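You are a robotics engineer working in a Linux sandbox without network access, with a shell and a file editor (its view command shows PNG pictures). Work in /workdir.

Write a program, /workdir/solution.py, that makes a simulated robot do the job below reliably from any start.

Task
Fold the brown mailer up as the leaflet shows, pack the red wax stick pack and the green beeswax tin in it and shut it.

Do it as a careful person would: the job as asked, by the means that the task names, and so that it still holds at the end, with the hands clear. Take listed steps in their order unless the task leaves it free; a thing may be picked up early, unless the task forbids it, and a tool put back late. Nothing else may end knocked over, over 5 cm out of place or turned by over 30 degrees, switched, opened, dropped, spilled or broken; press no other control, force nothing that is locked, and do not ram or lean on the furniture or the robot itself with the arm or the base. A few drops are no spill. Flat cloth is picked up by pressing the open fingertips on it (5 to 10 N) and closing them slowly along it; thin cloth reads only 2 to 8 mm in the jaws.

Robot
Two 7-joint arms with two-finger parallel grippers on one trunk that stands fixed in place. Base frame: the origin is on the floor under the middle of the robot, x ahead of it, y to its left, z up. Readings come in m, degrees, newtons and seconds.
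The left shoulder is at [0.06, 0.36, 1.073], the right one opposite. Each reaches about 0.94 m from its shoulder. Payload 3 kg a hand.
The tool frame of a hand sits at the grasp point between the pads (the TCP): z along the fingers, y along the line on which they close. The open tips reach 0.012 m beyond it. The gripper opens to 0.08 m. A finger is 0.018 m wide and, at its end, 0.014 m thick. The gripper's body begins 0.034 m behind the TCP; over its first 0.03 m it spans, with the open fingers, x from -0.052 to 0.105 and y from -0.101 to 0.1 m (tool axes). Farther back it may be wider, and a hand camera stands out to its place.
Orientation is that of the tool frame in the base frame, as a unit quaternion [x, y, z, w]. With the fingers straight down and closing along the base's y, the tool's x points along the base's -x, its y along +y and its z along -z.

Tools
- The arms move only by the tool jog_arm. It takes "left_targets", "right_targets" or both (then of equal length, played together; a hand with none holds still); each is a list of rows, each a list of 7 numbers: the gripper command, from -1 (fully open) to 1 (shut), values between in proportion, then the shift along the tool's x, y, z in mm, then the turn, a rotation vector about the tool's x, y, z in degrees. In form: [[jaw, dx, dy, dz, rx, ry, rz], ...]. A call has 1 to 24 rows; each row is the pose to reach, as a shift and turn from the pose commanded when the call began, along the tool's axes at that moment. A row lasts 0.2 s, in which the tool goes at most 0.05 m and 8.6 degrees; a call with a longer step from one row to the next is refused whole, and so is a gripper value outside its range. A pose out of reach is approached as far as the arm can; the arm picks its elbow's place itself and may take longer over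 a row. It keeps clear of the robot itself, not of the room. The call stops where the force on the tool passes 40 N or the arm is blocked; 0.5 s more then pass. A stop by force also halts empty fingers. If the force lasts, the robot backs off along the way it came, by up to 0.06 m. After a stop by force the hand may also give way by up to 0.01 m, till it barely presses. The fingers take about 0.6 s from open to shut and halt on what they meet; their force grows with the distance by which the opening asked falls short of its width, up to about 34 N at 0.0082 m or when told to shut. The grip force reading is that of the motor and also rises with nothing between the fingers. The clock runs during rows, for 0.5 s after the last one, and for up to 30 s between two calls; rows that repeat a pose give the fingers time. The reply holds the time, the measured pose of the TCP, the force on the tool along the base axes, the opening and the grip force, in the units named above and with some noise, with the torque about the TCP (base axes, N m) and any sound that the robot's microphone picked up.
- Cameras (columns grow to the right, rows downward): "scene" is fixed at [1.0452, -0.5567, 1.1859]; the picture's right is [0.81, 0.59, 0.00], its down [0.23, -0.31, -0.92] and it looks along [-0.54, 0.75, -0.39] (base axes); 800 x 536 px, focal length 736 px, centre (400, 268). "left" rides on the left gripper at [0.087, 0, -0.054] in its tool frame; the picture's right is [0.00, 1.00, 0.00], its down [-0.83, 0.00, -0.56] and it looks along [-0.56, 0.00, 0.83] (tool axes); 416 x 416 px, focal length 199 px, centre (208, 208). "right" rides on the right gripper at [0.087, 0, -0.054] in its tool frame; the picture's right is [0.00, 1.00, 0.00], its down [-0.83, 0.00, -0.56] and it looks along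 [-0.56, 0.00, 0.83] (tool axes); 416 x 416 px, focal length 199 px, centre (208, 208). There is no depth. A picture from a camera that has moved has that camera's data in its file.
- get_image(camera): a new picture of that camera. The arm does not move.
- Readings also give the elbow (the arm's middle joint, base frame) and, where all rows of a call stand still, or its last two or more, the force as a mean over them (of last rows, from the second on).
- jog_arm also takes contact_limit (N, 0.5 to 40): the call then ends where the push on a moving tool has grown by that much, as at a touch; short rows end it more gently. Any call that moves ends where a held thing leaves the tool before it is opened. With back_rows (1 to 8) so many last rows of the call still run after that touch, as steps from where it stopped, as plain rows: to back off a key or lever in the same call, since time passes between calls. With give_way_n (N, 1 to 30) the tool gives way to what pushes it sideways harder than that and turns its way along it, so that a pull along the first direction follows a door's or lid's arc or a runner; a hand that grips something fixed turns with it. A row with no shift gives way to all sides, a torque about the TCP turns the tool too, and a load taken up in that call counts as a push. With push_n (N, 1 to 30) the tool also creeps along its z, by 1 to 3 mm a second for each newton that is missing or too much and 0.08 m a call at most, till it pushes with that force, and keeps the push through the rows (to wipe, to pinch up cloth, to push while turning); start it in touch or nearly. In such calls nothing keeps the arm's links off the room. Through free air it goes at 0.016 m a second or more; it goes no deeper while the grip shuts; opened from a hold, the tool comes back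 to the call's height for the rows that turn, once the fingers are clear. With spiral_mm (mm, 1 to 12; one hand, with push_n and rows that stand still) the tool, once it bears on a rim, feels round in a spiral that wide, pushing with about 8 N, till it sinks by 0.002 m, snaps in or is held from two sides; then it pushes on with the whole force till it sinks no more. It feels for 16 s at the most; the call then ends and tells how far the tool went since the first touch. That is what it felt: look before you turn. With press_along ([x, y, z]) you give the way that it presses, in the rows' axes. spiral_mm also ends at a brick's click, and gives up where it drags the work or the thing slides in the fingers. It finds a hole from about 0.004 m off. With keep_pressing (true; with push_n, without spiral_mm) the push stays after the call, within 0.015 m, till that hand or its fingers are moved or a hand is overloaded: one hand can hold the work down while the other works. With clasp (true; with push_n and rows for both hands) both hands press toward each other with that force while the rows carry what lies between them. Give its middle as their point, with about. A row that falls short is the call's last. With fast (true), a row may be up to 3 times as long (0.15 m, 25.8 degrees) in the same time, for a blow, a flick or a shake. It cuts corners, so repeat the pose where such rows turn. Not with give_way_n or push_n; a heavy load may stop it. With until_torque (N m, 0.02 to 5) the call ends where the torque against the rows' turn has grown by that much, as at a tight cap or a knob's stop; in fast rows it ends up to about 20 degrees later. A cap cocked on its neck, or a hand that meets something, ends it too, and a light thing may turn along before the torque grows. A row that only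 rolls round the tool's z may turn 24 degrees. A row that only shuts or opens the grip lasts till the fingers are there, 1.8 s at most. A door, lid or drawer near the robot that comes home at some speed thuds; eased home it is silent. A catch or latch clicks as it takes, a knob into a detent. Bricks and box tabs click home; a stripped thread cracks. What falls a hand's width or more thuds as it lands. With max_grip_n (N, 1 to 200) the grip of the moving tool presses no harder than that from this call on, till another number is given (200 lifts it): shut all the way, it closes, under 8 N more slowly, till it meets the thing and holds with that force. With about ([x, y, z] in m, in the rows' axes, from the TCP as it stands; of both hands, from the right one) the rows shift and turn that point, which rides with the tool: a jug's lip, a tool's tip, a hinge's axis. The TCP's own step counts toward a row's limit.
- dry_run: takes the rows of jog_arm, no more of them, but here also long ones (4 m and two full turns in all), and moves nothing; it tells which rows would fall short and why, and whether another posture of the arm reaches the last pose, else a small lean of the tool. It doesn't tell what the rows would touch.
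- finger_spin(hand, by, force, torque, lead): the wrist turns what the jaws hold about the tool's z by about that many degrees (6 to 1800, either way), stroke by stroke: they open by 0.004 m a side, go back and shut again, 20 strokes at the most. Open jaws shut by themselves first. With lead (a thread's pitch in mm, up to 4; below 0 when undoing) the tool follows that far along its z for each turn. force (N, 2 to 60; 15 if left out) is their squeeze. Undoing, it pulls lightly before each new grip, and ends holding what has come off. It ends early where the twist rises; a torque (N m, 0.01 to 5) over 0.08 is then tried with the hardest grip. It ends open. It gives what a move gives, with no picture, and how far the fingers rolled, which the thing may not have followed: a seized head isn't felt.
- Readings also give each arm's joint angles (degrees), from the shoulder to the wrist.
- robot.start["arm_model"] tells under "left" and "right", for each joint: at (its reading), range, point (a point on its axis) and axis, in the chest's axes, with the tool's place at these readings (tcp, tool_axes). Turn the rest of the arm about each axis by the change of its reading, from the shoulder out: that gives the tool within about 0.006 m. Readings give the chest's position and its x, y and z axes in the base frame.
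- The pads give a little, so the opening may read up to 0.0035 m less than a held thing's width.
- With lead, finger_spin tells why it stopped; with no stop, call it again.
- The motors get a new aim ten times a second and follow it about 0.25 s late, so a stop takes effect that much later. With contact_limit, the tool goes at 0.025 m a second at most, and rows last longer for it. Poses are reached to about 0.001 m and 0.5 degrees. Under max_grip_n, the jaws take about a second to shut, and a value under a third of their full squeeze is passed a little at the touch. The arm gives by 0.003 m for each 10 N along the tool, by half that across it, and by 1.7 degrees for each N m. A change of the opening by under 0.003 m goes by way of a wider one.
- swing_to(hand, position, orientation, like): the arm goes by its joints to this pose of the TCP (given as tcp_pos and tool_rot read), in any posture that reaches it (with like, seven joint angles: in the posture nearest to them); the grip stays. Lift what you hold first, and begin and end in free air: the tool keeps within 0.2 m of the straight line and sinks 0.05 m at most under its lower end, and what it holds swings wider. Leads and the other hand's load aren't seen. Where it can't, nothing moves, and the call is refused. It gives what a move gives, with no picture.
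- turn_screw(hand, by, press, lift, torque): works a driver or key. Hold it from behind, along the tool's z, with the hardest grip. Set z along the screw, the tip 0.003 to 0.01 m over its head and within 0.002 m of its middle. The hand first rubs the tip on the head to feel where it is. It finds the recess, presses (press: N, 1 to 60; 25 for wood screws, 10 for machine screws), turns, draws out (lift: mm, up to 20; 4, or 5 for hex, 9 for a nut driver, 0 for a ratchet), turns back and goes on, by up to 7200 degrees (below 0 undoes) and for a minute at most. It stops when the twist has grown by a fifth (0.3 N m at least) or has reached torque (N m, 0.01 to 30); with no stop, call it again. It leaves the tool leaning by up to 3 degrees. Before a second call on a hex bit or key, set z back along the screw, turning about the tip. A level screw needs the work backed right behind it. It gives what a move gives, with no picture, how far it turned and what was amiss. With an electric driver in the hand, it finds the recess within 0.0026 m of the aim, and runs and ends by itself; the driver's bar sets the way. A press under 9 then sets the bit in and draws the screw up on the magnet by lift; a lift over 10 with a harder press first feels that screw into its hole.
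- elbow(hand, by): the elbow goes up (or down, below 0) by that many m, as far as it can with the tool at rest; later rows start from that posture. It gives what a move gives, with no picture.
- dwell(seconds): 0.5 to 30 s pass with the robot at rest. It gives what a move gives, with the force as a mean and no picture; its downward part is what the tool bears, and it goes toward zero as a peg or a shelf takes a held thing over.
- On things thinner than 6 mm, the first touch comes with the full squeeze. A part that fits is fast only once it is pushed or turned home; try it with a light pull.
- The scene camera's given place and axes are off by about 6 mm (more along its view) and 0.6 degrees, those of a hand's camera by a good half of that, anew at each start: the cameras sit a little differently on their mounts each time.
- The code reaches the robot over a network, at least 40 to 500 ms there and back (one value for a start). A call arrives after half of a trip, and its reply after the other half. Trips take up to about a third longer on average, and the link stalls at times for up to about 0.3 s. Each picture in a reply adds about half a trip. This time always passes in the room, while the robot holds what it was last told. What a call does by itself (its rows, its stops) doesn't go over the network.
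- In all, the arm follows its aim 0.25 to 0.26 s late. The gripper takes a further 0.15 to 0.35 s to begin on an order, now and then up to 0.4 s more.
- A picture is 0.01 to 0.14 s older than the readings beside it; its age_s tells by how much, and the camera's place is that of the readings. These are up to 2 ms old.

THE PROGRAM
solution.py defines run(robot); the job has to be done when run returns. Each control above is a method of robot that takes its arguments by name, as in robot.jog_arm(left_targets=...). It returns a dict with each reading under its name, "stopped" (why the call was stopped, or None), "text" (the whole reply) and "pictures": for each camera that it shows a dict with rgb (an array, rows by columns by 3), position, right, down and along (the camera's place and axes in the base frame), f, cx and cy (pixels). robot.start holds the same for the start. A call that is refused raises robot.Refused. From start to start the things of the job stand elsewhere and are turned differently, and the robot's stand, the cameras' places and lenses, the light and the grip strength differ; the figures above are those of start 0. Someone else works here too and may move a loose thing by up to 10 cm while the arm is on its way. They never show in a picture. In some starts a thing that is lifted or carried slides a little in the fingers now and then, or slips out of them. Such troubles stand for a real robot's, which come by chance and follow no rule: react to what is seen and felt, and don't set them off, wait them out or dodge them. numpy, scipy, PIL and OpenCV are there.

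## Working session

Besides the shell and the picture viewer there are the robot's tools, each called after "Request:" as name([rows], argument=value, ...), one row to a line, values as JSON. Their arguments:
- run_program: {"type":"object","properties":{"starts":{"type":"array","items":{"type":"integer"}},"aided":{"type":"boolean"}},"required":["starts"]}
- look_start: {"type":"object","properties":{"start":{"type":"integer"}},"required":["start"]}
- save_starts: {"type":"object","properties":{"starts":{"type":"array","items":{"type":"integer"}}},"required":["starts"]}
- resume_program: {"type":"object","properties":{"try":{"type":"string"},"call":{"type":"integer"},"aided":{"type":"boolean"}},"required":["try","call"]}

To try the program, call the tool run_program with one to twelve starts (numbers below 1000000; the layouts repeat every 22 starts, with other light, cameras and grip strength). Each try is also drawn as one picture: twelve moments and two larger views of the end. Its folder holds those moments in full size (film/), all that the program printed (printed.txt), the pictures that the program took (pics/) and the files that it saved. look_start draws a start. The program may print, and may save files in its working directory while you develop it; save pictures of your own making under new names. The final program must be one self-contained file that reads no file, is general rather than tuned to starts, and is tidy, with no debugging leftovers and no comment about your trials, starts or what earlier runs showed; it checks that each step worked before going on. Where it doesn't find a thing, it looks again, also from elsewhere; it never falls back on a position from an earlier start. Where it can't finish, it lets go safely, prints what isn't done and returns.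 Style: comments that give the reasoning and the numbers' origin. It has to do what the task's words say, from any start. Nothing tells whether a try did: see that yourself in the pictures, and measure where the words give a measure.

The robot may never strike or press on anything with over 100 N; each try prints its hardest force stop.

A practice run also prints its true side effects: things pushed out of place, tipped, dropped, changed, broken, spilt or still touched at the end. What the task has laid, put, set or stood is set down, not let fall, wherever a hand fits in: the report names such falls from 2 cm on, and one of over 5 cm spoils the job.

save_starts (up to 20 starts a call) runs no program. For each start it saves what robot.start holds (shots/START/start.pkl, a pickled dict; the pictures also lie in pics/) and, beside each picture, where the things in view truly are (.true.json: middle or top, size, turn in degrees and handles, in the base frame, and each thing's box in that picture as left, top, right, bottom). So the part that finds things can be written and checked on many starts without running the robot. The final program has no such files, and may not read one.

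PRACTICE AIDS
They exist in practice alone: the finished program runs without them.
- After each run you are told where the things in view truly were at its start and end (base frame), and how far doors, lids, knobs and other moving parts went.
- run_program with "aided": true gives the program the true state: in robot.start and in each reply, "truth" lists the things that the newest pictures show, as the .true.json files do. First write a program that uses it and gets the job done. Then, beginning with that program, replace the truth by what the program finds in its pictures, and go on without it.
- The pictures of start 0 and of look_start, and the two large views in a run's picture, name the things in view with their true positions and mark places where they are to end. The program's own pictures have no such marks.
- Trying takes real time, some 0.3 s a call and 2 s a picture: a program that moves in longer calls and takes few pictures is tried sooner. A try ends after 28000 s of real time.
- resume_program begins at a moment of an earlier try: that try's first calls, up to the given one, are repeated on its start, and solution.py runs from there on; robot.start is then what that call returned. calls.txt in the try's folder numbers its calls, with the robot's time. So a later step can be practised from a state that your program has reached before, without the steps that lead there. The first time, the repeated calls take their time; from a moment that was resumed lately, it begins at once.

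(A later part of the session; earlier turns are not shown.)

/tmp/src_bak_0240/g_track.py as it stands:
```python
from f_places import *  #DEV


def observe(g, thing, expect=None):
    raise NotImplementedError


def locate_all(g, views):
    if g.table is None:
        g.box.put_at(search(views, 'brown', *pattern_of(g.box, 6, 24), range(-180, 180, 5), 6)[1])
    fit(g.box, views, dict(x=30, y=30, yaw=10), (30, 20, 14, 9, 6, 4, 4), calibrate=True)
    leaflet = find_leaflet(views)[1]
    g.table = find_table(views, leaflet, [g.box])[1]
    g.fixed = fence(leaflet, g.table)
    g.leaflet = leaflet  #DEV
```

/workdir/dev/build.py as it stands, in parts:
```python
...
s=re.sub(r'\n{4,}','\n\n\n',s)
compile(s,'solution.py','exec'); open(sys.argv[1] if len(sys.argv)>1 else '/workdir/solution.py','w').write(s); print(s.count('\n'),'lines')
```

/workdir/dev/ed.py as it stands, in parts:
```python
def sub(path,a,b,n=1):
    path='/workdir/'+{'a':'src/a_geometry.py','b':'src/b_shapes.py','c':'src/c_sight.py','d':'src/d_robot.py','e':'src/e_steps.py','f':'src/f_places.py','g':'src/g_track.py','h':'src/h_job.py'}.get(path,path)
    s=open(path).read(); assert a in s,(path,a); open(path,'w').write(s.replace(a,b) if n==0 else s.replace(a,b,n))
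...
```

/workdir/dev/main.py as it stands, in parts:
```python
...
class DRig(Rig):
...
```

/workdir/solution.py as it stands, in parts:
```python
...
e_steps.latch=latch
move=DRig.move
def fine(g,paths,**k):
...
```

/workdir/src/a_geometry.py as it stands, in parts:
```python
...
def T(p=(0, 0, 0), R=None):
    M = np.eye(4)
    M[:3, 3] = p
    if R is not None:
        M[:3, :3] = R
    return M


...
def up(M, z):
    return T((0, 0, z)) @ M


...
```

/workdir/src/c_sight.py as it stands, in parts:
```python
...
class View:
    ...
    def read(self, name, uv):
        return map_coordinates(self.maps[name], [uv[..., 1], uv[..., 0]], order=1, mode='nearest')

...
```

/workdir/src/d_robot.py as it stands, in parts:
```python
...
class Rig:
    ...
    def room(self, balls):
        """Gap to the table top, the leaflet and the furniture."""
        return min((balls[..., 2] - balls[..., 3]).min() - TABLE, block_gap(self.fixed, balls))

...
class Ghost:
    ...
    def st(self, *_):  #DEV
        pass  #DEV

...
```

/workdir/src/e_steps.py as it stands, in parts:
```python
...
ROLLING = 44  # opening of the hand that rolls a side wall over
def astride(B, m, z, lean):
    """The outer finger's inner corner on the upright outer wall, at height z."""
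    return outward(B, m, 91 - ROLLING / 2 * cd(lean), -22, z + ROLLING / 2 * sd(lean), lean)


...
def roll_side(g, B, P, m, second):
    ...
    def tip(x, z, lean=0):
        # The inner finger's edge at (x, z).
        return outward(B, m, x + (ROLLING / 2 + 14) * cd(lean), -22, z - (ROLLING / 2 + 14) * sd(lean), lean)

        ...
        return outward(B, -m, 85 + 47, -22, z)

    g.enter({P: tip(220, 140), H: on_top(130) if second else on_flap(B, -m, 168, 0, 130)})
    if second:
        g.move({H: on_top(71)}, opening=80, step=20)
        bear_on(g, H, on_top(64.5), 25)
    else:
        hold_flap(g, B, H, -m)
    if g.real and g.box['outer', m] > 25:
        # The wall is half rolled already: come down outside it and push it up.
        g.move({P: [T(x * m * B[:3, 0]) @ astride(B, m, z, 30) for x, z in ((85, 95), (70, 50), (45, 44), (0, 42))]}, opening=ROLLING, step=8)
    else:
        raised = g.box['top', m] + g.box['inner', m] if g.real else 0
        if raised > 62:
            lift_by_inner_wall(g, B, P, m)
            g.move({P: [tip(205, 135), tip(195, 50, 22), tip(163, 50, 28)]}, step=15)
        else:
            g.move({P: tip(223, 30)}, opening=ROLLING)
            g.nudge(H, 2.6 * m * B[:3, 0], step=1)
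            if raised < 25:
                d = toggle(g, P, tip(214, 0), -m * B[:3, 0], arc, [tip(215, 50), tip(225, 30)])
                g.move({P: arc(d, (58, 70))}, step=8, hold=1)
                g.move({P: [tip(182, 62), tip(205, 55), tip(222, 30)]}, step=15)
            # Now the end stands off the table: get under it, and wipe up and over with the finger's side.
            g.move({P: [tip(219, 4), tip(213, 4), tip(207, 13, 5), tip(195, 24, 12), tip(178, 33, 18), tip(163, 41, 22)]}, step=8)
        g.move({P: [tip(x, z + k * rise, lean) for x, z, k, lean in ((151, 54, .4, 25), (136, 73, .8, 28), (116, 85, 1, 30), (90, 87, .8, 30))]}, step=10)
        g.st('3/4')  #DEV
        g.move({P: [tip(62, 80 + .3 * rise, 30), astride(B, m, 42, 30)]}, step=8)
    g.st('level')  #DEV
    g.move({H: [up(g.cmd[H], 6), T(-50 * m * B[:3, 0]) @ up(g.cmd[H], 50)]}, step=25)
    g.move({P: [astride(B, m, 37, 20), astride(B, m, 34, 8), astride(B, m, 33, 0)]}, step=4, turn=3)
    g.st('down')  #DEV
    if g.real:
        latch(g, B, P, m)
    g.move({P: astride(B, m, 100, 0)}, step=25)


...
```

```bash
cd /workdir; grep -h -E "s (level|down) l" runs/078_start*/log.txt runs/081_start*/log.txt | grep -v "^.*grip" | grep -E "row|low|riw|liw|rwt|lwt" | cut -c1-170 | head -70; grep -B12 -A14 "lifted" runs/08*_start9/log.txt runs/079_start9/log.txt 2>/dev/null| cut -c1-190 | tail -40
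```

```text
[366] 670s level l(-72,-22,53|-1,0,1) r(159,1.7,5.9|5,-1,23) B=88 lbe=90 low=90 lwt=12 liw=89 row=-0 box(-0,1,0)
[368] 674s down l(-70,-22,33|-0,-0,-1) r(205,0.8,46|0,-0,-1) lfe=89 low=87 lwt=9 liw=126 box(1,1,-1)
[412] 750s level l(-129,-20,61|-5,-2,23) r(72,-22,53|2,0,1) rbe=90 row=90 rwt=12 riw=88 box(1,1,-1)
[414] 754s down l(-179,-23,102|-0,-1,0) r(69,-20,34|-0,-0,0) lfe=89 rfe=89 row=87 rwt=9 riw=126 box(-2,1,0)
[337] 656s level l(-72,-22,54|-0,0,2) r(160,1.8,5.6|4,-4,22) B=89 lbe=90 low=90 lwt=12 liw=88 row=-0 box(0,2,-0)
[339] 660s down l(-69,-22,34|0,-1,1) r(208,-1.0,47|0,-0,-0) low=88 lwt=9 liw=125 box(1,1,-0)
[384] 738s level l(-127,-22,62|-5,-2,24) r(72,-22,54|1,0,2) row=90 rwt=12 riw=87 box(2,1,-0)
[386] 742s down l(-180,-24,101|-1,-0,-0) r(69,-22,33|0,0,-0) row=87 rwt=9 riw=126 box(-2,1,-0)
[342] 636s level l(-72,-22,55|-1,0,1) r(159,2.1,5.6|5,-3,22) low=90 lwt=12 liw=86 row=-0 box(-1,1,-1)
[344] 641s down l(-69,-22,32|-0,-0,1) r(205,2.3,46|-0,0,-1) lfe=90 low=88 lwt=9 liw=126 box(1,2,0)
[387] 719s level l(-128,-20,62|-6,-2,26) r(72,-20,52|2,-0,0) row=90 rwt=12 riw=89 box(1,2,0)
[389] 725s down l(-178,-21,103|0,0,-0) r(69,-21,32|-0,-0,-0) row=87 rwt=9 riw=127 box(-2,1,0)
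[346] 630s level l(-72,-22,54|-0,1,2) r(160,1.8,5.8|4,-4,21) B=89 lbe=90 low=90 lwt=12 liw=88 row=-0 box(0,0,0)
[348] 634s down l(-70,-22,33|1,-0,1) r(206,-0.3,46|-0,1,0) lfe=89 low=87 lwt=9 liw=126 box(1,-0,0)
[390] 705s level l(-128,-21,63|-5,-1,23) r(72,-22,53|2,0,2) row=90 rwt=12 riw=88 box(1,0,1)
[392] 709s down l(-179,-21,102|0,0,-0) r(70,-22,33|2,-0,0) row=87 rwt=9 riw=127 box(-0,1,-0)
[335] 629s level l(-72,-22,54|-0,0,0) r(160,1.9,5.6|4,-5,24) B=89 low=86 liw=92 row=-0 box(1,-1,1)
[337] 634s down l(-69,-21,33|0,0,-1) r(206,-0.1,44|-0,1,-1) liw=126 box(1,0,-0)
[378] 707s level l(-129,-20,62|-6,-3,23) r(72,-22,54|2,1,2) row=90 rwt=14 riw=85 box(2,-1,1)
[380] 712s down l(-179,-23,102|0,1,0) r(68,-22,33|1,1,1) row=88 rwt=11 riw=124 box(-1,-0,0)
[347] 768s level l(-71,-22,54|-0,0,2) r(161,1.6,5.9|4,-2,20) B=90 low=90 lwt=12 liw=88 row=-0 box(-1,0,0)
[349] 773s down l(-68,-22,33|0,1,1) r(206,0.2,47|1,1,-1) low=88 lwt=9 liw=125 box(1,2,0)
[391] 858s level l(-127,-21,62|-5,-2,22) r(73,-21,54|1,-0,2) row=90 rwt=12 riw=88 box(2,-0,1)
[393] 863s down l(-178,-21,102|0,1,0) r(70,-21,33|1,-0,2) row=88 rwt=9 riw=125 box(-0,0,-0)
[347] 649s level l(-72,-22,54|-1,1,3) r(160,1.6,5.8|4,-3,20) B=89 lbe=90 low=90 lwt=12 liw=88 row=-0 box(2,1,0)
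[349] 654s down l(-69,-22,33|-0,0,1) r(207,0.6,46|-0,-0,0) lfe=89 low=87 lwt=9 liw=126 box(1,1,0)
[407] 748s level l(-127,-21,62|-6,-1,24) r(73,-22,54|4,1,3) rbe=90 row=90 rwt=12 riw=86 box(3,0,0)
[409] 752s down l(-180,-22,102|0,-0,-0) r(70,-22,34|1,-1,1) row=87 rwt=9 riw=126 box(-2,0,0)
[341] 694s level l(-72,-22,55|-1,0,2) r(161,2.7,5.7|4,-2,22) B=90 lbe=90 low=90 lwt=12 liw=86 row=-0 box(-0,0,-0)
[343] 698s down l(-69,-22,34|-1,0,1) r(208,1.6,47|-0,0,0) low=88 lwt=9 liw=125 box(0,1,-0)
[385] 776s level l(-129,-21,62|-5,-2,20) r(72,-23,53|3,-1,1) row=90 riw=89 box(1,0,-1)
[387] 781s down l(-177,-22,103|1,-0,-0) r(69,-21,33|1,-1,1) row=87 rwt=9 riw=126 box(-3,2,0)
[386] 737s level l(-72,-22,54|-2,-1,1) r(159,1.7,5.6|4,-5,25) B=89 low=12 lwt=9 liw=141 row=-0 box(1,0,-0)
[388] 742s down l(-68,-22,32|-1,0,1) r(205,-2.4,46|1,1,0) B=87 low=1 lwt=6 liw=145 box(4,0,-0)
[492] 916s level l(-72,-23,54|-0,0,-0) r(159,1.1,6.0|2,-5,21) low=9 liw=143 box(-1,-0,0)
[494] 920s down l(-69,-21,33|-0,-0,1) r(206,-0.2,47|-1,-0,1) B=84 low=4 liw=146 box(2,-1,-1)
[577] 1055s level l(-73,-22,54|-0,0,-0) r(159,0.9,5.6|4,-3,20) low=9 liw=142 box(-0,-1,-0)
[579] 1060s down l(-69,-22,33|1,0,1) r(208,-0.6,46|-0,0,-0) low=3 liw=146 box(2,-1,-0)
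[662] 1192s level l(-72,-22,54|-1,1,-0) r(159,1.1,5.8|4,-6,21) low=9 liw=143 box(-0,1,-0)
[664] 1196s down l(-68,-22,34|0,-0,1) r(207,-0.6,46|-0,-0,0) low=3 box(2,0,-0)
[748] 1332s level l(-72,-23,53|-2,0,1) r(159,1.3,5.6|1,-9,25) liw=143 box(0,0,-0)
[750] 1336s down l(-69,-22,34|0,1,1) r(207,-0.2,45|-1,1,1) B=81 low=3 liw=145 box(3,0,-1)
[353] 614s level l(-72,-22,53|-0,1,2) r(160,1.6,5.9|3,-4,22) B=88 lbe=90 low=90 lwt=12 liw=90 row=-0 box(1,1,-0)
[355] 618s down l(-69,-22,33|0,1,1) r(206,-0.2,46|-0,0,0) lfe=89 low=87 lwt=9 liw=127 box(1,1,-0)
[401] 691s level l(-128,-21,62|-6,0,21) r(73,-22,54|4,-1,5) rbe=90 row=90 rwt=13 riw=86 box(3,2,-0)
[403] 696s down l(-179,-22,103|0,0,-0) r(69,-22,32|-0,0,2) lfe=89 row=87 rwt=9 riw=127 box(-1,2,-0)
[436] 748s level l(-130,-21,61|-4,0,21) r(72,-22,54|2,-1,-1) row=89 box(1,1,-1)
[461] 792s level l(-130,-21,61|-4,-2,23) r(73,-22,54|2,-1,0) row=89 rwt=33 box(1,1,0)
[485] 834s level l(-130,-22,61|-3,-1,23) r(73,-22,53|1,1,-0) row=88 rwt=33 box(1,-0,0)
[509] 877s level l(-130,-22,61|-4,-1,24) r(73,-22,53|2,0,0) row=88 rwt=33 box(1,1,-1)
[532] 916s level l(-131,-22,61|-3,-0,20) r(71,-22,54|2,-1,-0) lwt=93 rbe=90 row=90 rwt=33 box(1,-0,-1)
[349] 677s level l(-72,-22,54|-1,-1,2) r(157,2.1,5.9|6,-4,22) B=89 lbe=90 low=90 lwt=12 liw=88 row=-0 box(-2,1,0)
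[351] 681s down l(-69,-21,34|-0,1,-0) r(207,-0.3,47|-0,-0,-0) low=88 lwt=9 liw=125 box(0,3,0)
[393] 758s level l(-130,-20,63|-4,-1,20) r(71,-22,55|0,-0,3) row=90 rwt=14 riw=83 box(1,2,-0)
[395] 763s down l(-179,-22,104|1,-1,-0) r(69,-23,34|-0,0,1) row=87 rwt=10 riw=124 box(-2,1,-0)
[334] 650s level l(-72,-21,55|-0,-1,2) r(159,1.6,5.6|5,-7,27) B=89 low=88 liw=91 row=-0 box(0,2,-1)
[336] 654s down l(-69,-23,33|-1,-1,1) r(207,0.5,46|-1,1,-1) lfe=89 liw=126 box(0,1,0)
[378] 732s level l(-129,-20,61|-4,-2,24) r(72,-21,53|-0,-1,2) row=90 rwt=12 riw=89 box(1,1,-1)
[380] 736s down l(-179,-22,101|0,0,-0) r(69,-22,33|1,-1,1) row=88 rwt=9 riw=125 box(-1,1,0)
[348] 652s level l(-72,-23,54|-0,1,2) r(160,1.4,5.7|5,-5,22) B=89 lbe=90 low=90 lwt=11 liw=89 row=-0 box(2,0,0)
[350] 656s down l(-69,-22,34|-0,0,2) r(206,-0.3,47|-0,0,-1) lfe=89 low=88 lwt=9 liw=125 box(2,0,0)
[398] 737s level l(-130,-20,62|-6,-2,24) r(72,-23,54|0,-0,2) row=90 rwt=12 riw=87 box(1,0,1)
[400] 741s down l(-181,-23,103|0,0,-0) r(70,-22,33|0,-0,1) rbe=89 row=87 rwt=9 riw=126 box(-1,0,2)
[322] 605s level l(-72,-22,53|-1,0,2) r(160,1.5,5.8|6,-4,22) B=89 lbe=90 low=90 lwt=12 liw=88 row=-0 box(-0,1,0)
[324] 609s down l(-69,-21,33|-0,0,2) r(206,0.0,47|-0,-1,-0) low=88 lwt=9 liw=125 box(1,1,0)
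[397] 724s level l(-128,-22,61|-5,0,24) r(73,-22,53|1,1,1) row=90 rwt=11 riw=88 box(2,-1,0)
[399] 729s down l(-180,-22,101|-1,1,-0) r(69,-22,33|0,-1,2) row=88 rwt=10 riw=125 box(-1,-0,0)
[375] 673s level l(-74,-23,52|-0,-0,1) r(159,1.4,5.9|6,-3,22) B=89 low=90 lwt=12 liw=90 row=-0 box(-1,1,0)
[377] 677s down l(-70,-22,33|1,0,1) r(207,0.6,46|-0,-0,-0) low=87 lwt=9 liw=126 box(0,2,0)
[422] 752s level l(-129,-20,62|-5,-2,23) r(72,-23,53|1,1,2) row=90 rwt=12 riw=88 box(1,1,-1)
runs/080_start9/log.txt-[34] 732s 1/2 l(-168,-21,65|-1,1,0) r(160,1.7,5.7|3,-6,25) B=83 low=14 lwt=12 liw=79 row=6 box(1,1,-1) t6
runs/080_start9/log.txt-[35] 734s 3/4 l(-121,-23,79|-2,-0,0) r(160,1.8,5.7|3,-5,25) B=88 lwt=6 liw=87 row=1 box(0,2,-1) t1
runs/080_start9/log.txt-[36] 736s level l(-72,-23,53|-1,0,2) r(159,1.8,5.7|4,-5,24) low=11 lwt=9 liw=141 box(0,2,-1)
runs/080_start9/log.txt-[38] 741s down l(-69,-21,33|0,0,1) r(206,0.2,44|-0,-0,-0) low=1 lwt=6 liw=144 box(4,1,-1)
runs/080_start9/log.txt-[42] 748s pinch 8.2 l(-69,-21,25|-0,0,-0) r(206,0.2,44|-0,-0,-0) lfe=97 low=5 lwt=0 liw=84 box(11,3,0)
runs/080_start9/log.txt-  <3> see brown q0.90,298 err(-3.1,0.7,-0.0) low0/5 lwt0/0 liw85/84
runs/080_start9/log.txt-[47] 751s after l(-68,-23,99|-1,0,-0) r(206,1.1,44|0,-0,0) lfe=91 box(11,3,0)
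runs/080_start9/log.txt-NOT DONE the left side wall
runs/080_start9/log.txt-[47] == roll_side m30 ['left', -1, False] [599. -24. -75.] real 96
runs/080_start9/log.txt-  routes [('left', 38, 70, 0), ('right', 42, 0, 70)]
runs/080_start9/log.txt-  <4> see brown q0.89,334 err(0.8,0.2,-0.1)
runs/080_start9/log.txt-[62] 780s pinched l(-156,-23,36|-1,-0,0) r(160,0.3,5.9|-0,-7,22) liw=86 box(-1,-0,0)
runs/080_start9/log.txt:[63] 784s lifted l(-107,-22,100|-2,0,0) r(160,0.6,5.9|-0,-6,21) B=86 low=73 liw=18 box(-1,-0,0) t1
runs/080_start9/log.txt-[65] 787s freed l(-126,-22,134|-0,-0,-0) r(160,0.7,5.9|-0,-4,20) low=35 liw=56 box(-1,-0,0)
runs/080_start9/log.txt-[67] 792s 1/2 l(-168,-21,66|0,0,-0) r(160,0.8,5.9|0,-5,21) low=40 box(-1,-0,0)
runs/080_start9/log.txt-[68] 794s 3/4 l(-122,-21,78|1,-1,0) r(160,0.8,5.9|-1,-5,22) low=56 liw=76 box(-1,-0,0)
runs/080_start9/log.txt-  [69] STOP stopped in row 5 (left hand): limit at 40 N 
runs/080_start9/log.txt-[71] 800s level l(-73,-22,54|-1,-0,2) r(161,1.2,5.7|2,-8,28) low=81 liw=102 box(4,1,0)
runs/080_start9/log.txt-[73] 804s down l(-63,-22,51|-3,-5,39) r(208,-1.2,49|-0,0,-0) F=92 lfe=130 lbe=89 low=87 liw=111 box(8,1,0)
runs/080_start9/log.txt-[77] 817s pinch 9.9 l(-70,-23,24|-0,-0,0) r(208,-0.7,48|-0,-0,0) F=89 lfe=90 low=90 liw=123 box(15,1,0)
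runs/080_start9/log.txt-  [79] STOP stopped in row 4 (left hand): the held thing left the tool; the commanded pose is now the measured one
runs/080_start9/log.txt-[80] 822s bear 9.1 c0 l(-69,-22,20|1,1,8) r(208,-0.8,48|-1,0,-0) liw=116 box(16,0,0)
runs/080_start9/log.txt-[81] 823s bear 9.2 c0 l(-69,-22,20|-4,-1,15) r(208,-0.9,48|0,0,-0) liw=112 box(16,0,0)
runs/080_start9/log.txt-  [82] heard: click
runs/080_start9/log.txt-[82] 825s bear 9.3 c1 l(-70,-22,19|1,1,18) r(208,-0.9,48|-0,0,-0) liw=100 box(16,0,0) t1
runs/080_start9/log.txt-[83] 826s bear 9.6 c1 l(-69,-22,18|-3,-2,21) r(208,-1.0,48|0,-0,-0) liw=95 box(16,1,0) t1
runs/080_start9/log.txt-  <5> see brown q0.98,330 err(-1.9,0.4,-0.1)
```

```bash
cd /workdir/dev; cat ed.py; python3 - <<'E'
from ed import *
sub('e','''    if g.real and g.box['outer', m] > 25:
        # The wall is half rolled already: come down outside it and push it up.
        g.move({P: [T(x * m * B[:3, 0]) @ astride(B, m, z, 30) for x, z in ((85, 95), (70, 50), (45, 44), (0, 42))]}, opening=ROLLING, step=8)
    else:
        raised = g.box['top', m] + g.box['inner', m] if g.real else 0
        if raised > 62:
''','''    raised = g.box['top', m] + g.box['inner', m] if g.real else 0
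    slack = raised > 62  # an earlier attempt has taken the spring out of the inner wall
    if g.real and g.box['outer', m] > 25:
        # The wall is half rolled already: come down outside it and push it up.
        g.move({P: [T(x * m * B[:3, 0]) @ astride(B, m, z, 30) for x, z in ((85, 95), (70, 50), (45, 44), (0, 42))]}, opening=ROLLING, step=8)
    else:
        if slack:
''')
sub('e','''        g.move({P: [tip(62, 80 + .3 * rise, 30), astride(B, m, 42, 30)]}, step=8)
    g.st('level')  #DEV
    g.move({H: [up(g.cmd[H], 6), T(-50 * m * B[:3, 0]) @ up(g.cmd[H], 50)]}, step=25)
    g.move({P: [astride(B, m, 37, 20), astride(B, m, 34, 8), astride(B, m, 33, 0)]}, step=4, turn=3)
''','''        g.move({P: [tip(62, 80 + .3 * rise, 30)] + [astride(B, m, z, 30) for z in ((54, 42) if slack else (42,))]}, step=8)
    g.st('level')  #DEV
    # The holding hand has to make room. From then on it is the inner wall's spring that keeps the
    # box from sliding away, so a slack one is bent further down first.
    down = [astride(B, m, 37, 20), astride(B, m, 34, 8), astride(B, m, 33, 0)]
    if slack:
        g.move({P: down[:2]}, step=4, turn=3)
        g.st('held down')  #DEV
    g.move({H: [up(g.cmd[H], 6), T(-50 * m * B[:3, 0]) @ up(g.cmd[H], 50)]}, step=25)
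    g.move({P: down[2 * slack:]}, step=4, turn=3)
''')
E
cd ..; python3 - <<'E'
s=open('solution.py').read()
i=s.index('move=DRig.move'); j=s.index('def run')
open('solution.py','w').write(s[:i]+s[j:])
E
cat solution.py; grep -n "CHECKPOINT 1[01]" runs/081_start0/log.txt runs/078_start9/log.txt; ls runs/080_start9; head -3 runs/080_start9/log.txt
```

```text
def sub(path,a,b,n=1):
    path='/workdir/'+{'a':'src/a_geometry.py','b':'src/b_shapes.py','c':'src/c_sight.py','d':'src/d_robot.py','e':'src/e_steps.py','f':'src/f_places.py','g':'src/g_track.py','h':'src/h_job.py'}.get(path,path)
    s=open(path).read(); assert a in s,(path,a); open(path,'w').write(s.replace(a,b) if n==0 else s.replace(a,b,n))
def between(path,a,b,new):
    """replace from a up to (not including) b"""
    p='/workdir/'+{'a':'src/a_geometry.py','b':'src/b_shapes.py','c':'src/c_sight.py','d':'src/d_robot.py','e':'src/e_steps.py','f':'src/f_places.py','g':'src/g_track.py','h':'src/h_job.py'}.get(path,path)
    s=open(p).read(); i=s.index(a); j=s.index(b,i) if b else len(s); open(p,'w').write(s[:i]+new+s[j:])
import sys, os
os.environ['OMP_NUM_THREADS']=os.environ['OPENBLAS_NUM_THREADS']='1'
sys.path.insert(0,'/workdir/dev')
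sys.path.insert(0,"/workdir/src"); import e_steps
from main import *
real=e_steps.latch; count=[0]
def latch(g,B,h,m):
    count[0]+=1
    if count[0]>1: return real(g,B,h,m)
    g.move({h: g.cmd[h]}, opening=30, hold=4, max_grip_n=200)
    g.move({h: astride(B, m, 29, 0)}, opening=20, step=2, hold=4)
    g.move({h: astride(B, m, 25, 0)}, step=2)
    g.move({h: g.cmd[h]}, opening=8.8, hold=5); g.st('pinch')
    g.move({h: astride(B, m, 19, 0)}, step=2, hold=2); g.dwell(4); g.st('bear')
    raise Amiss('injected')
e_steps.latch=latch
def run(robot): main(robot,resume='/workdir/runs/081_start0/cp11.pkl',last=12,strict=False)
runs/081_start0/log.txt:138:[324] CHECKPOINT 10
runs/081_start0/log.txt:157:[372] CHECKPOINT 11
runs/078_start9/log.txt:165:[357] CHECKPOINT 10
calls.txt
cp10.pkl
cp11.pkl
film
film.png
log.txt
pics
printed.txt
recs.pkl
solution.py
  <1> see brown q0.93,351 err(-1.8,-0.0,-0.2) lfe91/0
[6] CHECKPOINT 10
[6] == roll_side m30 ['left', -1, False] [593. -16. -75.] real 9
```

Request:
resume_program(try="081_start0", call=372, aided=true)

```text
start 0: the program ran to its end; ended at 917 s after 184 calls; force stops 0; side effects: none; picture: runs/084_start0/film.png
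truly, at the start (base frame, m): brown mailer middle [0.61, -0.049, 0.741], turned -45.0 degrees; red wax stick pack middle [0.448, 0.198, 0.748], turned 38.0 degrees; brown mailer inside top [0.613, -0.046, 0.743], turned -45.0 degrees; green beeswax tin middle [0.338, 0.104, 0.749], turned 146.0 degrees; brown mailer front wall middle [0.552, -0.107, 0.741], turned to 0.0 degrees (shut 90.0, open 0.0); brown mailer left inner wall middle [0.479, 0.083, 0.741], turned to -0.0 degrees (shut 90.0, open 0.0); brown mailer right front ear middle [0.629, -0.182, 0.741], turned to -0.0 degrees (shut 90.0, open 0.0); brown mailer left wall top middle [0.502, 0.059, 0.741], turned to -0.0 degrees (shut 90.0, open 0.0); brown mailer left back ear middle [0.591, 0.084, 0.741], turned to 0.0 degrees (shut 90.0, open 0.0); brown mailer left outer wall middle [0.526, 0.035, 0.741], turned to -0.0 degrees (shut 90.0, open 0.0); brown mailer left lid wing middle [0.655, 0.136, 0.741], turned to 0.0 degrees (shut 90.0, open 0.0); brown mailer left front ear middle [0.477, -0.03, 0.741], turned to -0.0 degrees (shut 90.0, open 0.0); brown mailer right outer wall middle [0.694, -0.133, 0.741], turned to -0.0 degrees (shut 90.0, open 0.0); brown mailer right wall top middle [0.718, -0.157, 0.741], turned to -0.0 degrees (shut 90.0, open 0.0); brown mailer right inner wall middle [0.741, -0.181, 0.741], turned to -0.0 degrees (shut 90.0, open 0.0); mailer leaflet middle [0.804, 0.27, 0.887], turned -43.0 degrees
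truly, at the end (base frame, m): brown mailer middle [0.59, -0.045, 0.741], turned -80.0 degrees; red wax stick pack middle [0.587, -0.011, 0.751], turned -170.0 degrees; brown mailer inside top [0.594, -0.044, 0.743], turned -80.0 degrees; green beeswax tin middle [0.588, -0.065, 0.752], turned 15.0 degrees; brown mailer right wall top middle [0.605, -0.129, 0.803], turned to 86.4 degrees (shut 90.0, open 0.0); brown mailer right lid wing middle [0.663, -0.133, 0.852], turned to 0.2 degrees (shut 90.0, open 0.0); brown mailer right outer wall middle [0.605, -0.132, 0.772], turned to 89.5 degrees (shut 90.0, open 0.0); brown mailer right inner wall middle [0.604, -0.125, 0.773], turned to 92.9 degrees (shut 90.0, open 0.0); brown mailer left lid wing middle [0.628, 0.063, 0.852], turned to 0.3 degrees (shut 90.0, open 0.0); brown mailer right back ear middle [0.635, -0.123, 0.772], turned to 89.4 degrees (shut 90.0, open 0.0); brown mailer tuck flap middle [0.649, -0.034, 0.929], turned to 1.0 degrees (shut 90.0, open 0.0); brown mailer front wall middle [0.538, -0.054, 0.772], turned to 88.2 degrees (shut 90.0, open 0.0); brown mailer left wall top middle [0.575, 0.039, 0.802], turned to 91.8 degrees (shut 90.0, open 0.0); brown mailer left outer wall middle [0.574, 0.042, 0.772], turned to 89.5 degrees (shut 90.0, open 0.0); brown mailer lid middle [0.646, -0.035, 0.852], turned to 0.2 degrees (shut 90.0, open 0.0); brown mailer left inner wall middle [0.575, 0.035, 0.773], turned to 87.5 degrees (shut 90.0, open 0.0)
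truly, parts that move: brown mailer front wall turns from 90 (shut) to 0 (open) degrees: 0 at the start, 0 to 88.2 on the way, 88.2 at the end; brown mailer left inner wall turns from 90 (shut) to 0 (open) degrees: -0 at the start, -0 to 89.5 on the way, 87.5 at the end; brown mailer right front ear turns from 90 (shut) to 0 (open) degrees: -0 at the start, -0 to 90.1 on the way, 89.4 at the end; brown mailer left wall top turns from 90 (shut) to 0 (open) degrees: -0 at the start, -0 to 92.8 on the way, 91.8 at the end; brown mailer left back ear turns from 90 (shut) to 0 (open) degrees: 0 at the start, 0 to 89.4 on the way, 89.4 at the end; brown mailer left outer wall turns from 90 (shut) to 0 (open) degrees: -0 at the start, -0 to 90.5 on the way, 89.5 at the end; brown mailer left lid wing turns from 90 (shut) to 0 (open) degrees: 0 at the start, 0 to 0.3 on the way, 0.3 at the end; brown mailer left front ear turns from 90 (shut) to 0 (open) degrees: -0 at the start, -0 to 90.8 on the way, 89.4 at the end
Trouble: injected
```

```bash
cd /workdir; grep -E "level|held down|down l|click|STOP|TROUBLE" runs/084_start0/log.txt | cut -c1-170 | head -14; cd dev; ./F 0 1 2 3 4 5 6 7 8 9 10
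```

```text
[47] 714s level l(-128,-21,61|-8,-1,22) r(73,-22,54|2,-1,3) rbe=90 row=90 rwt=13 riw=86 box(3,1,-0)
[49] 718s down l(-179,-22,101|-1,0,1) r(69,-22,33|1,-1,0) row=87 rwt=9 riw=126 box(-1,2,-0)
TROUBLE injected
  [57] STOP stopped in row 5 (right hand): the held thing left the tool; the commanded pose is now the measured one
[80] 776s level l(-130,-22,61|-5,-0,22) r(72,-22,53|2,1,0) rbe=89 row=89 box(1,-0,-0)
[81] 778s held down l(-130,-22,61|-4,-1,22) r(70,-22,37|1,-0,1) rwt=38 riw=91 box(1,-0,-0)
[83] 781s down l(-182,-22,102|1,-0,0) r(69,-21,33|1,-0,1) row=85 riw=100 box(-2,0,-0)
  [91] heard: click
[170] 900s down l(20,-4.2,22|0,-0,-0)  box(1,0,-0)
0 seas17 r(50,14,141,53) seas16 g(22,22,28,142)** foea19 sqwa16 drbysi16* piup16 lain14 piup16 lain14 fowi14 fowi14  19s
1* seas17 g(20,20,395,128) seas17 r(21,14,29,66)* drbyfr17* stba19* lain14 lain14 fowi14 fowi14  20s
3 r(22,16,46,29) g(77,18,25,38)** foea18 foea15* lain14 lain14 fowi14 fowi14  19s
2 g(47,13,476,24)** foea14 foea10 rosi15 drbysi17* piup17 lain14 lain14 fowi14 fowi14  28s
4 seas16 r(68,66,28,36) seas16 g(159,159,29,46)* raba16* foea19 foea12 piup17 lain14 piup17 lain14 fowi14 fowi14  26s
TROUBLE the mailer is out of reach
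5 seas16 r(21,21,190,33) seas16 g(20,16,26,22) drbyfr16* crba17* !-85 r(21,21,148,169)** lain14 lain14 fowi14 fowi14  48s
TROUBLE the mailer is out of reach
6 seas18 r(22,22,32,40) seas18 g(23,23,32,126)* crba19* foea18 foea18 !-93* Stop('the left side wall would not fold') [[590.0, -30.0, -85.0], [575.0, -105.0, -80.0]]  67s
8 seas16 r(22,17,81,31) seas16 g(100,100,28,30)** foea18 foea19 piup17 lain14 piup17 lain14 fowi14 fowi14  27s
7 seas17 r(53,15,128,31) g(17,17,136,30)** foea19* foea19 drbysi17* piup17 lain14 lain14 fowi14 fowi14  85s
9 seas16 r(32,16,118,83) seas16 g(23,16,29,30)** foea16 piup17 lain14 piup17 lain14 fowi14 fowi14  25s
10* r(20,20,33,31) g(84,19,29,54)* foea12** lain14 lain14 fowi14 fowi14  58s
```

```bash
cd /workdir; cat src/g_track.py; cat dev/build.py
```

```text
from f_places import *  #DEV


# ---------------------------------------------------------------------------------------------
# Keeping track of the things
# ---------------------------------------------------------------------------------------------

def hide(g, views, thing):
    """Tell the views what may stand in front of a thing."""
    others = [in_hand(g) if t is g.held else t for t in (g.box, *g.goods) if t is not thing]
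    for v in views:
        v.blocks = [b for t in others for b in t.blocks()] + g.fixed[:1]


def evidence(g, view):
    """For each pixel, how much it speaks for (> 0) or against card being there, in square mm.

    Brown counts only in front of the table, since the room has brown furniture."""
    eye, (rows, columns) = view.pose()[:3, 3], view.size
    rays = grid(np.arange(1.5, columns, 4), np.arange(1.5, rows, 4), view.f).swapaxes(0, 1) - (*view.centre, 0)
    rays, distance = unit(rays @ view.pose()[:3, :3].T), np.linalg.norm(g.box.pose[:3, 3] - eye)
    rays = rays * np.minimum((eye[2] - TABLE) / np.maximum(-rays[..., 2:], 1e-3), distance + 400)
    on_top = (np.abs(apply(inv(g.table), eye + rays)) < (*TABLE_HALF - 8, 1)).all(-1)
    on_top &= ~crossed([(F, half + 10) for F, half in g.fixed[:1]], eye, rays.reshape(-1, 3)).reshape(on_top.shape)
    free, on_top = (cv2.resize(a.astype(np.float32), (columns, rows)) > .9 for a in (view.visible(eye + rays)[1], on_top))
    view.maps['trust'] = np.where(on_top, 1, .4)
    return np.clip(3 * (view.maps['brown'] - .5), -1, on_top) * free * (distance / view.f) ** 2


def best_angle(box, views, votes, key, likely, span):
    """Set a crease to the angle in span at which the silhouette agrees best.

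    The silhouette often fits a range of angles, so leaving the likely one costs 10 square mm a degree, 300 at most."""
    def slabs_at(a):
        box.state[key] = a
        return list(box.slabs().values())

    seen = box[key]
    moving = [not np.allclose(a[0], b[0]) for a, b in zip(slabs_at(0), slabs_at(10))]
    votes = [vote * (1 - v.mask(s for s, m in zip(slabs_at(0), moving) if not m)) for v, vote in zip(views, votes)]

    def merit(a):
        slabs = list(itertools.compress(slabs_at(a), moving))
        return sum(vote[v.mask(slabs) > 0].sum() for v, vote in zip(views, votes)) - 10 * min(abs(a - likely), 30)

    box.state[key] = max((likely, seen, *np.linspace(*span, int(np.ptp(span) / 9) + 2)), key=merit)


def agreement(box, views, votes):
    """What speaks for the mailer's silhouette, and what against it."""
    covered = np.concatenate([vote[v.mask(box.slabs().values()) > 0] for v, vote in zip(views, votes)])
    return np.maximum(covered, 0).sum(), np.maximum(-covered, 0).sum()


def fit_mailer(box, views, reaches, learn=None):
    """Creases that were bent may shift by some degrees; the others hardly."""
    creases = {k: 4 if abs(box[k]) > 8 else 1.5 for k in box.slabs() if k not in ('base', *box.latched)}
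    return fit(box, views, dict(x=10, y=10, yaw=4) | creases | ({'tilt': 5} if box['tilt'] > 8 else {}), reaches, learn)


def seek_mailer(box, views):
    """Find the mailer, folded as it is, within 130 mm and 45 degrees of where it was."""
    points = np.vstack([apply(inv(box.pose) @ F, np.c_[p, np.zeros(len(p))]) for F, outline, _ in box.slabs().values()
                        for p in [(rim(outline, 12)[0] - np.mean(outline, 0)) * .85 + np.mean(outline, 0)]])
    points[:, 2] = 2 + 20 * np.round(points[:, 2] / 20)
    box.put_at(search(views, 'brown', points, np.ones(len(points)), box['yaw'] + np.arange(-45, 46, 5), 6, box.pose[:2, 3], 130, agreed)[1])


def track_mailer(g, views, expect):
    """expect: the angles that the last step was to leave. They are weighed against those before it."""
    box, votes, found = g.box, [evidence(g, v) for v in views], []
    before = box.state
    for moved in (False, True):
        for wish in (expect, {})[not expect:]:
            box.state = before | wish
            if moved:
                seek_mailer(box, views)
            fit_mailer(box, views, (16, 10, 6, 4))
            # In doubt the step has worked: 150 square mm is a sixteenth of an ear.
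            found.append((np.subtract(*agreement(box, views, votes)) + 150 * bool(wish), box.state))
        box.state = dict(max(found, key=lambda f: f[0])[1])
        for key, a in expect.items():
            best_angle(box, views, votes, key, a, (before.get(key, 0), a))
        if 'front' not in expect and 20 < before.get('front', 0) < 76:
            best_angle(box, views, votes, 'front', before['front'], (30, 80))  # it is seen against card from most sides
        share, count = fit_mailer(box, views, (6, 4, 3))
        g.quality = share, count, moved  #DEV
        if share > .8 and count > 150:
            fit_mailer(box, views, (3, 3), g.cameras)
        if share > .7 and count > 80:
            return True
    return share > .55 and count > 50


def track_good(g, good, views, within, sure):
    spread = dict(x=12, y=12, **({'yaw': 10} if good.colour == 'red' else {}))
    yaws = good['yaw'] + np.arange(-90, 90, 10) if good.colour == 'red' else [good['yaw']]
    before, found = good.state, []
    for moved in (False, True):
        good.state = dict(before)
        if moved:
            good.put_at(search(views, good.colour, *pattern_of(good, 4, 12), yaws, 4, good.pose[:2, 3], within, agreed)[1])
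        found.append((*fit(good, views, spread, (12, 8, 5, 3, 3)), good.state))
        if found[0][0] > .8 and found[0][1] > 30:
            break
    share, count, good.state = max(found, key=lambda f: f[0] * f[1])
    g.quality = share, count, moved  #DEV
    return share > .75 and count > 30 if sure else share > .5 and count > 18


def track(g, thing, views, expect={}, within=140, sure=False):
    """Bring a thing's state up to date; if the views don't show it well, leave that as it was and give False."""
    before = dict(thing.state)
    hide(g, views, thing)
    found = track_mailer(g, views, expect) if thing is g.box else track_good(g, thing, views, within, sure)
    g.tracked(thing, found, expect, sure)  #DEV
    if not found:
        thing.state = before
    return found


def slid(g, views):
    """How far the good that is held sits from where it should, toward the hand's camera."""
    good = in_hand(g)
    hide(g, views, g.held)
    share, _ = fit(good, views, dict(x=8, y=8, z=3), (12, 8, 5, 3))
    g.quality = share, good['x'], good['y'], good['z']  #DEV
    return (g.grasp[1][0, :2] @ (good['x'], good['y'])) * (share > .5)


def balance(g, views):
    """Measure the cameras' colour casts on the bare table."""
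    top = apply(g.table, grid(*(np.arange(30 - h, h - 30, 8) for h in TABLE_HALF)))
    for v in views:
        v.blocks = [(F, half + 12) for F, half in g.box.blocks() + g.fixed[:3]]
    for camera in g.cameras.values():
        camera.balance(np.vstack([v.colours(top) for v in views if v.camera is camera]), 50)
    for v in views:
        v.develop()


def locate_all(g, views):
    """Find the flat blank, and by it the cameras' errors; then the leaflet, the table and the goods."""
    for v in views:
        v.blocks = []
    if g.table is None:
        g.box.put_at(search(views, 'brown', *pattern_of(g.box, 6, 24), range(-180, 180, 5), 6)[1])
    fit(g.box, views, dict(x=30, y=30, yaw=10), (30, 20, 14, 9, 6, 4, 4), g.cameras)
    leaflet = find_leaflet(views)[1]
    g.table = find_table(views, leaflet, [g.box])
    g.fixed = fence(leaflet, g.table)
    g.leaflet = leaflet  #DEV
    balance(g, views)
    for good in g.goods:
        if not track(g, good, views):
            good.put_at(g.table)
            track(g, good, views, within=450)
"""Concatenate the sources into the self-contained program."""
import glob,sys,re
s=''.join(''.join(l for l in open(f) if '#DEV' not in l) for f in sorted(glob.glob('/workdir/src/[a-h]_*.py')))
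s=re.sub(r'\n{4,}','\n\n\n',s)
compile(s,'solution.py','exec'); open(sys.argv[1] if len(sys.argv)>1 else '/workdir/solution.py','w').write(s); print(s.count('\n'),'lines')
```

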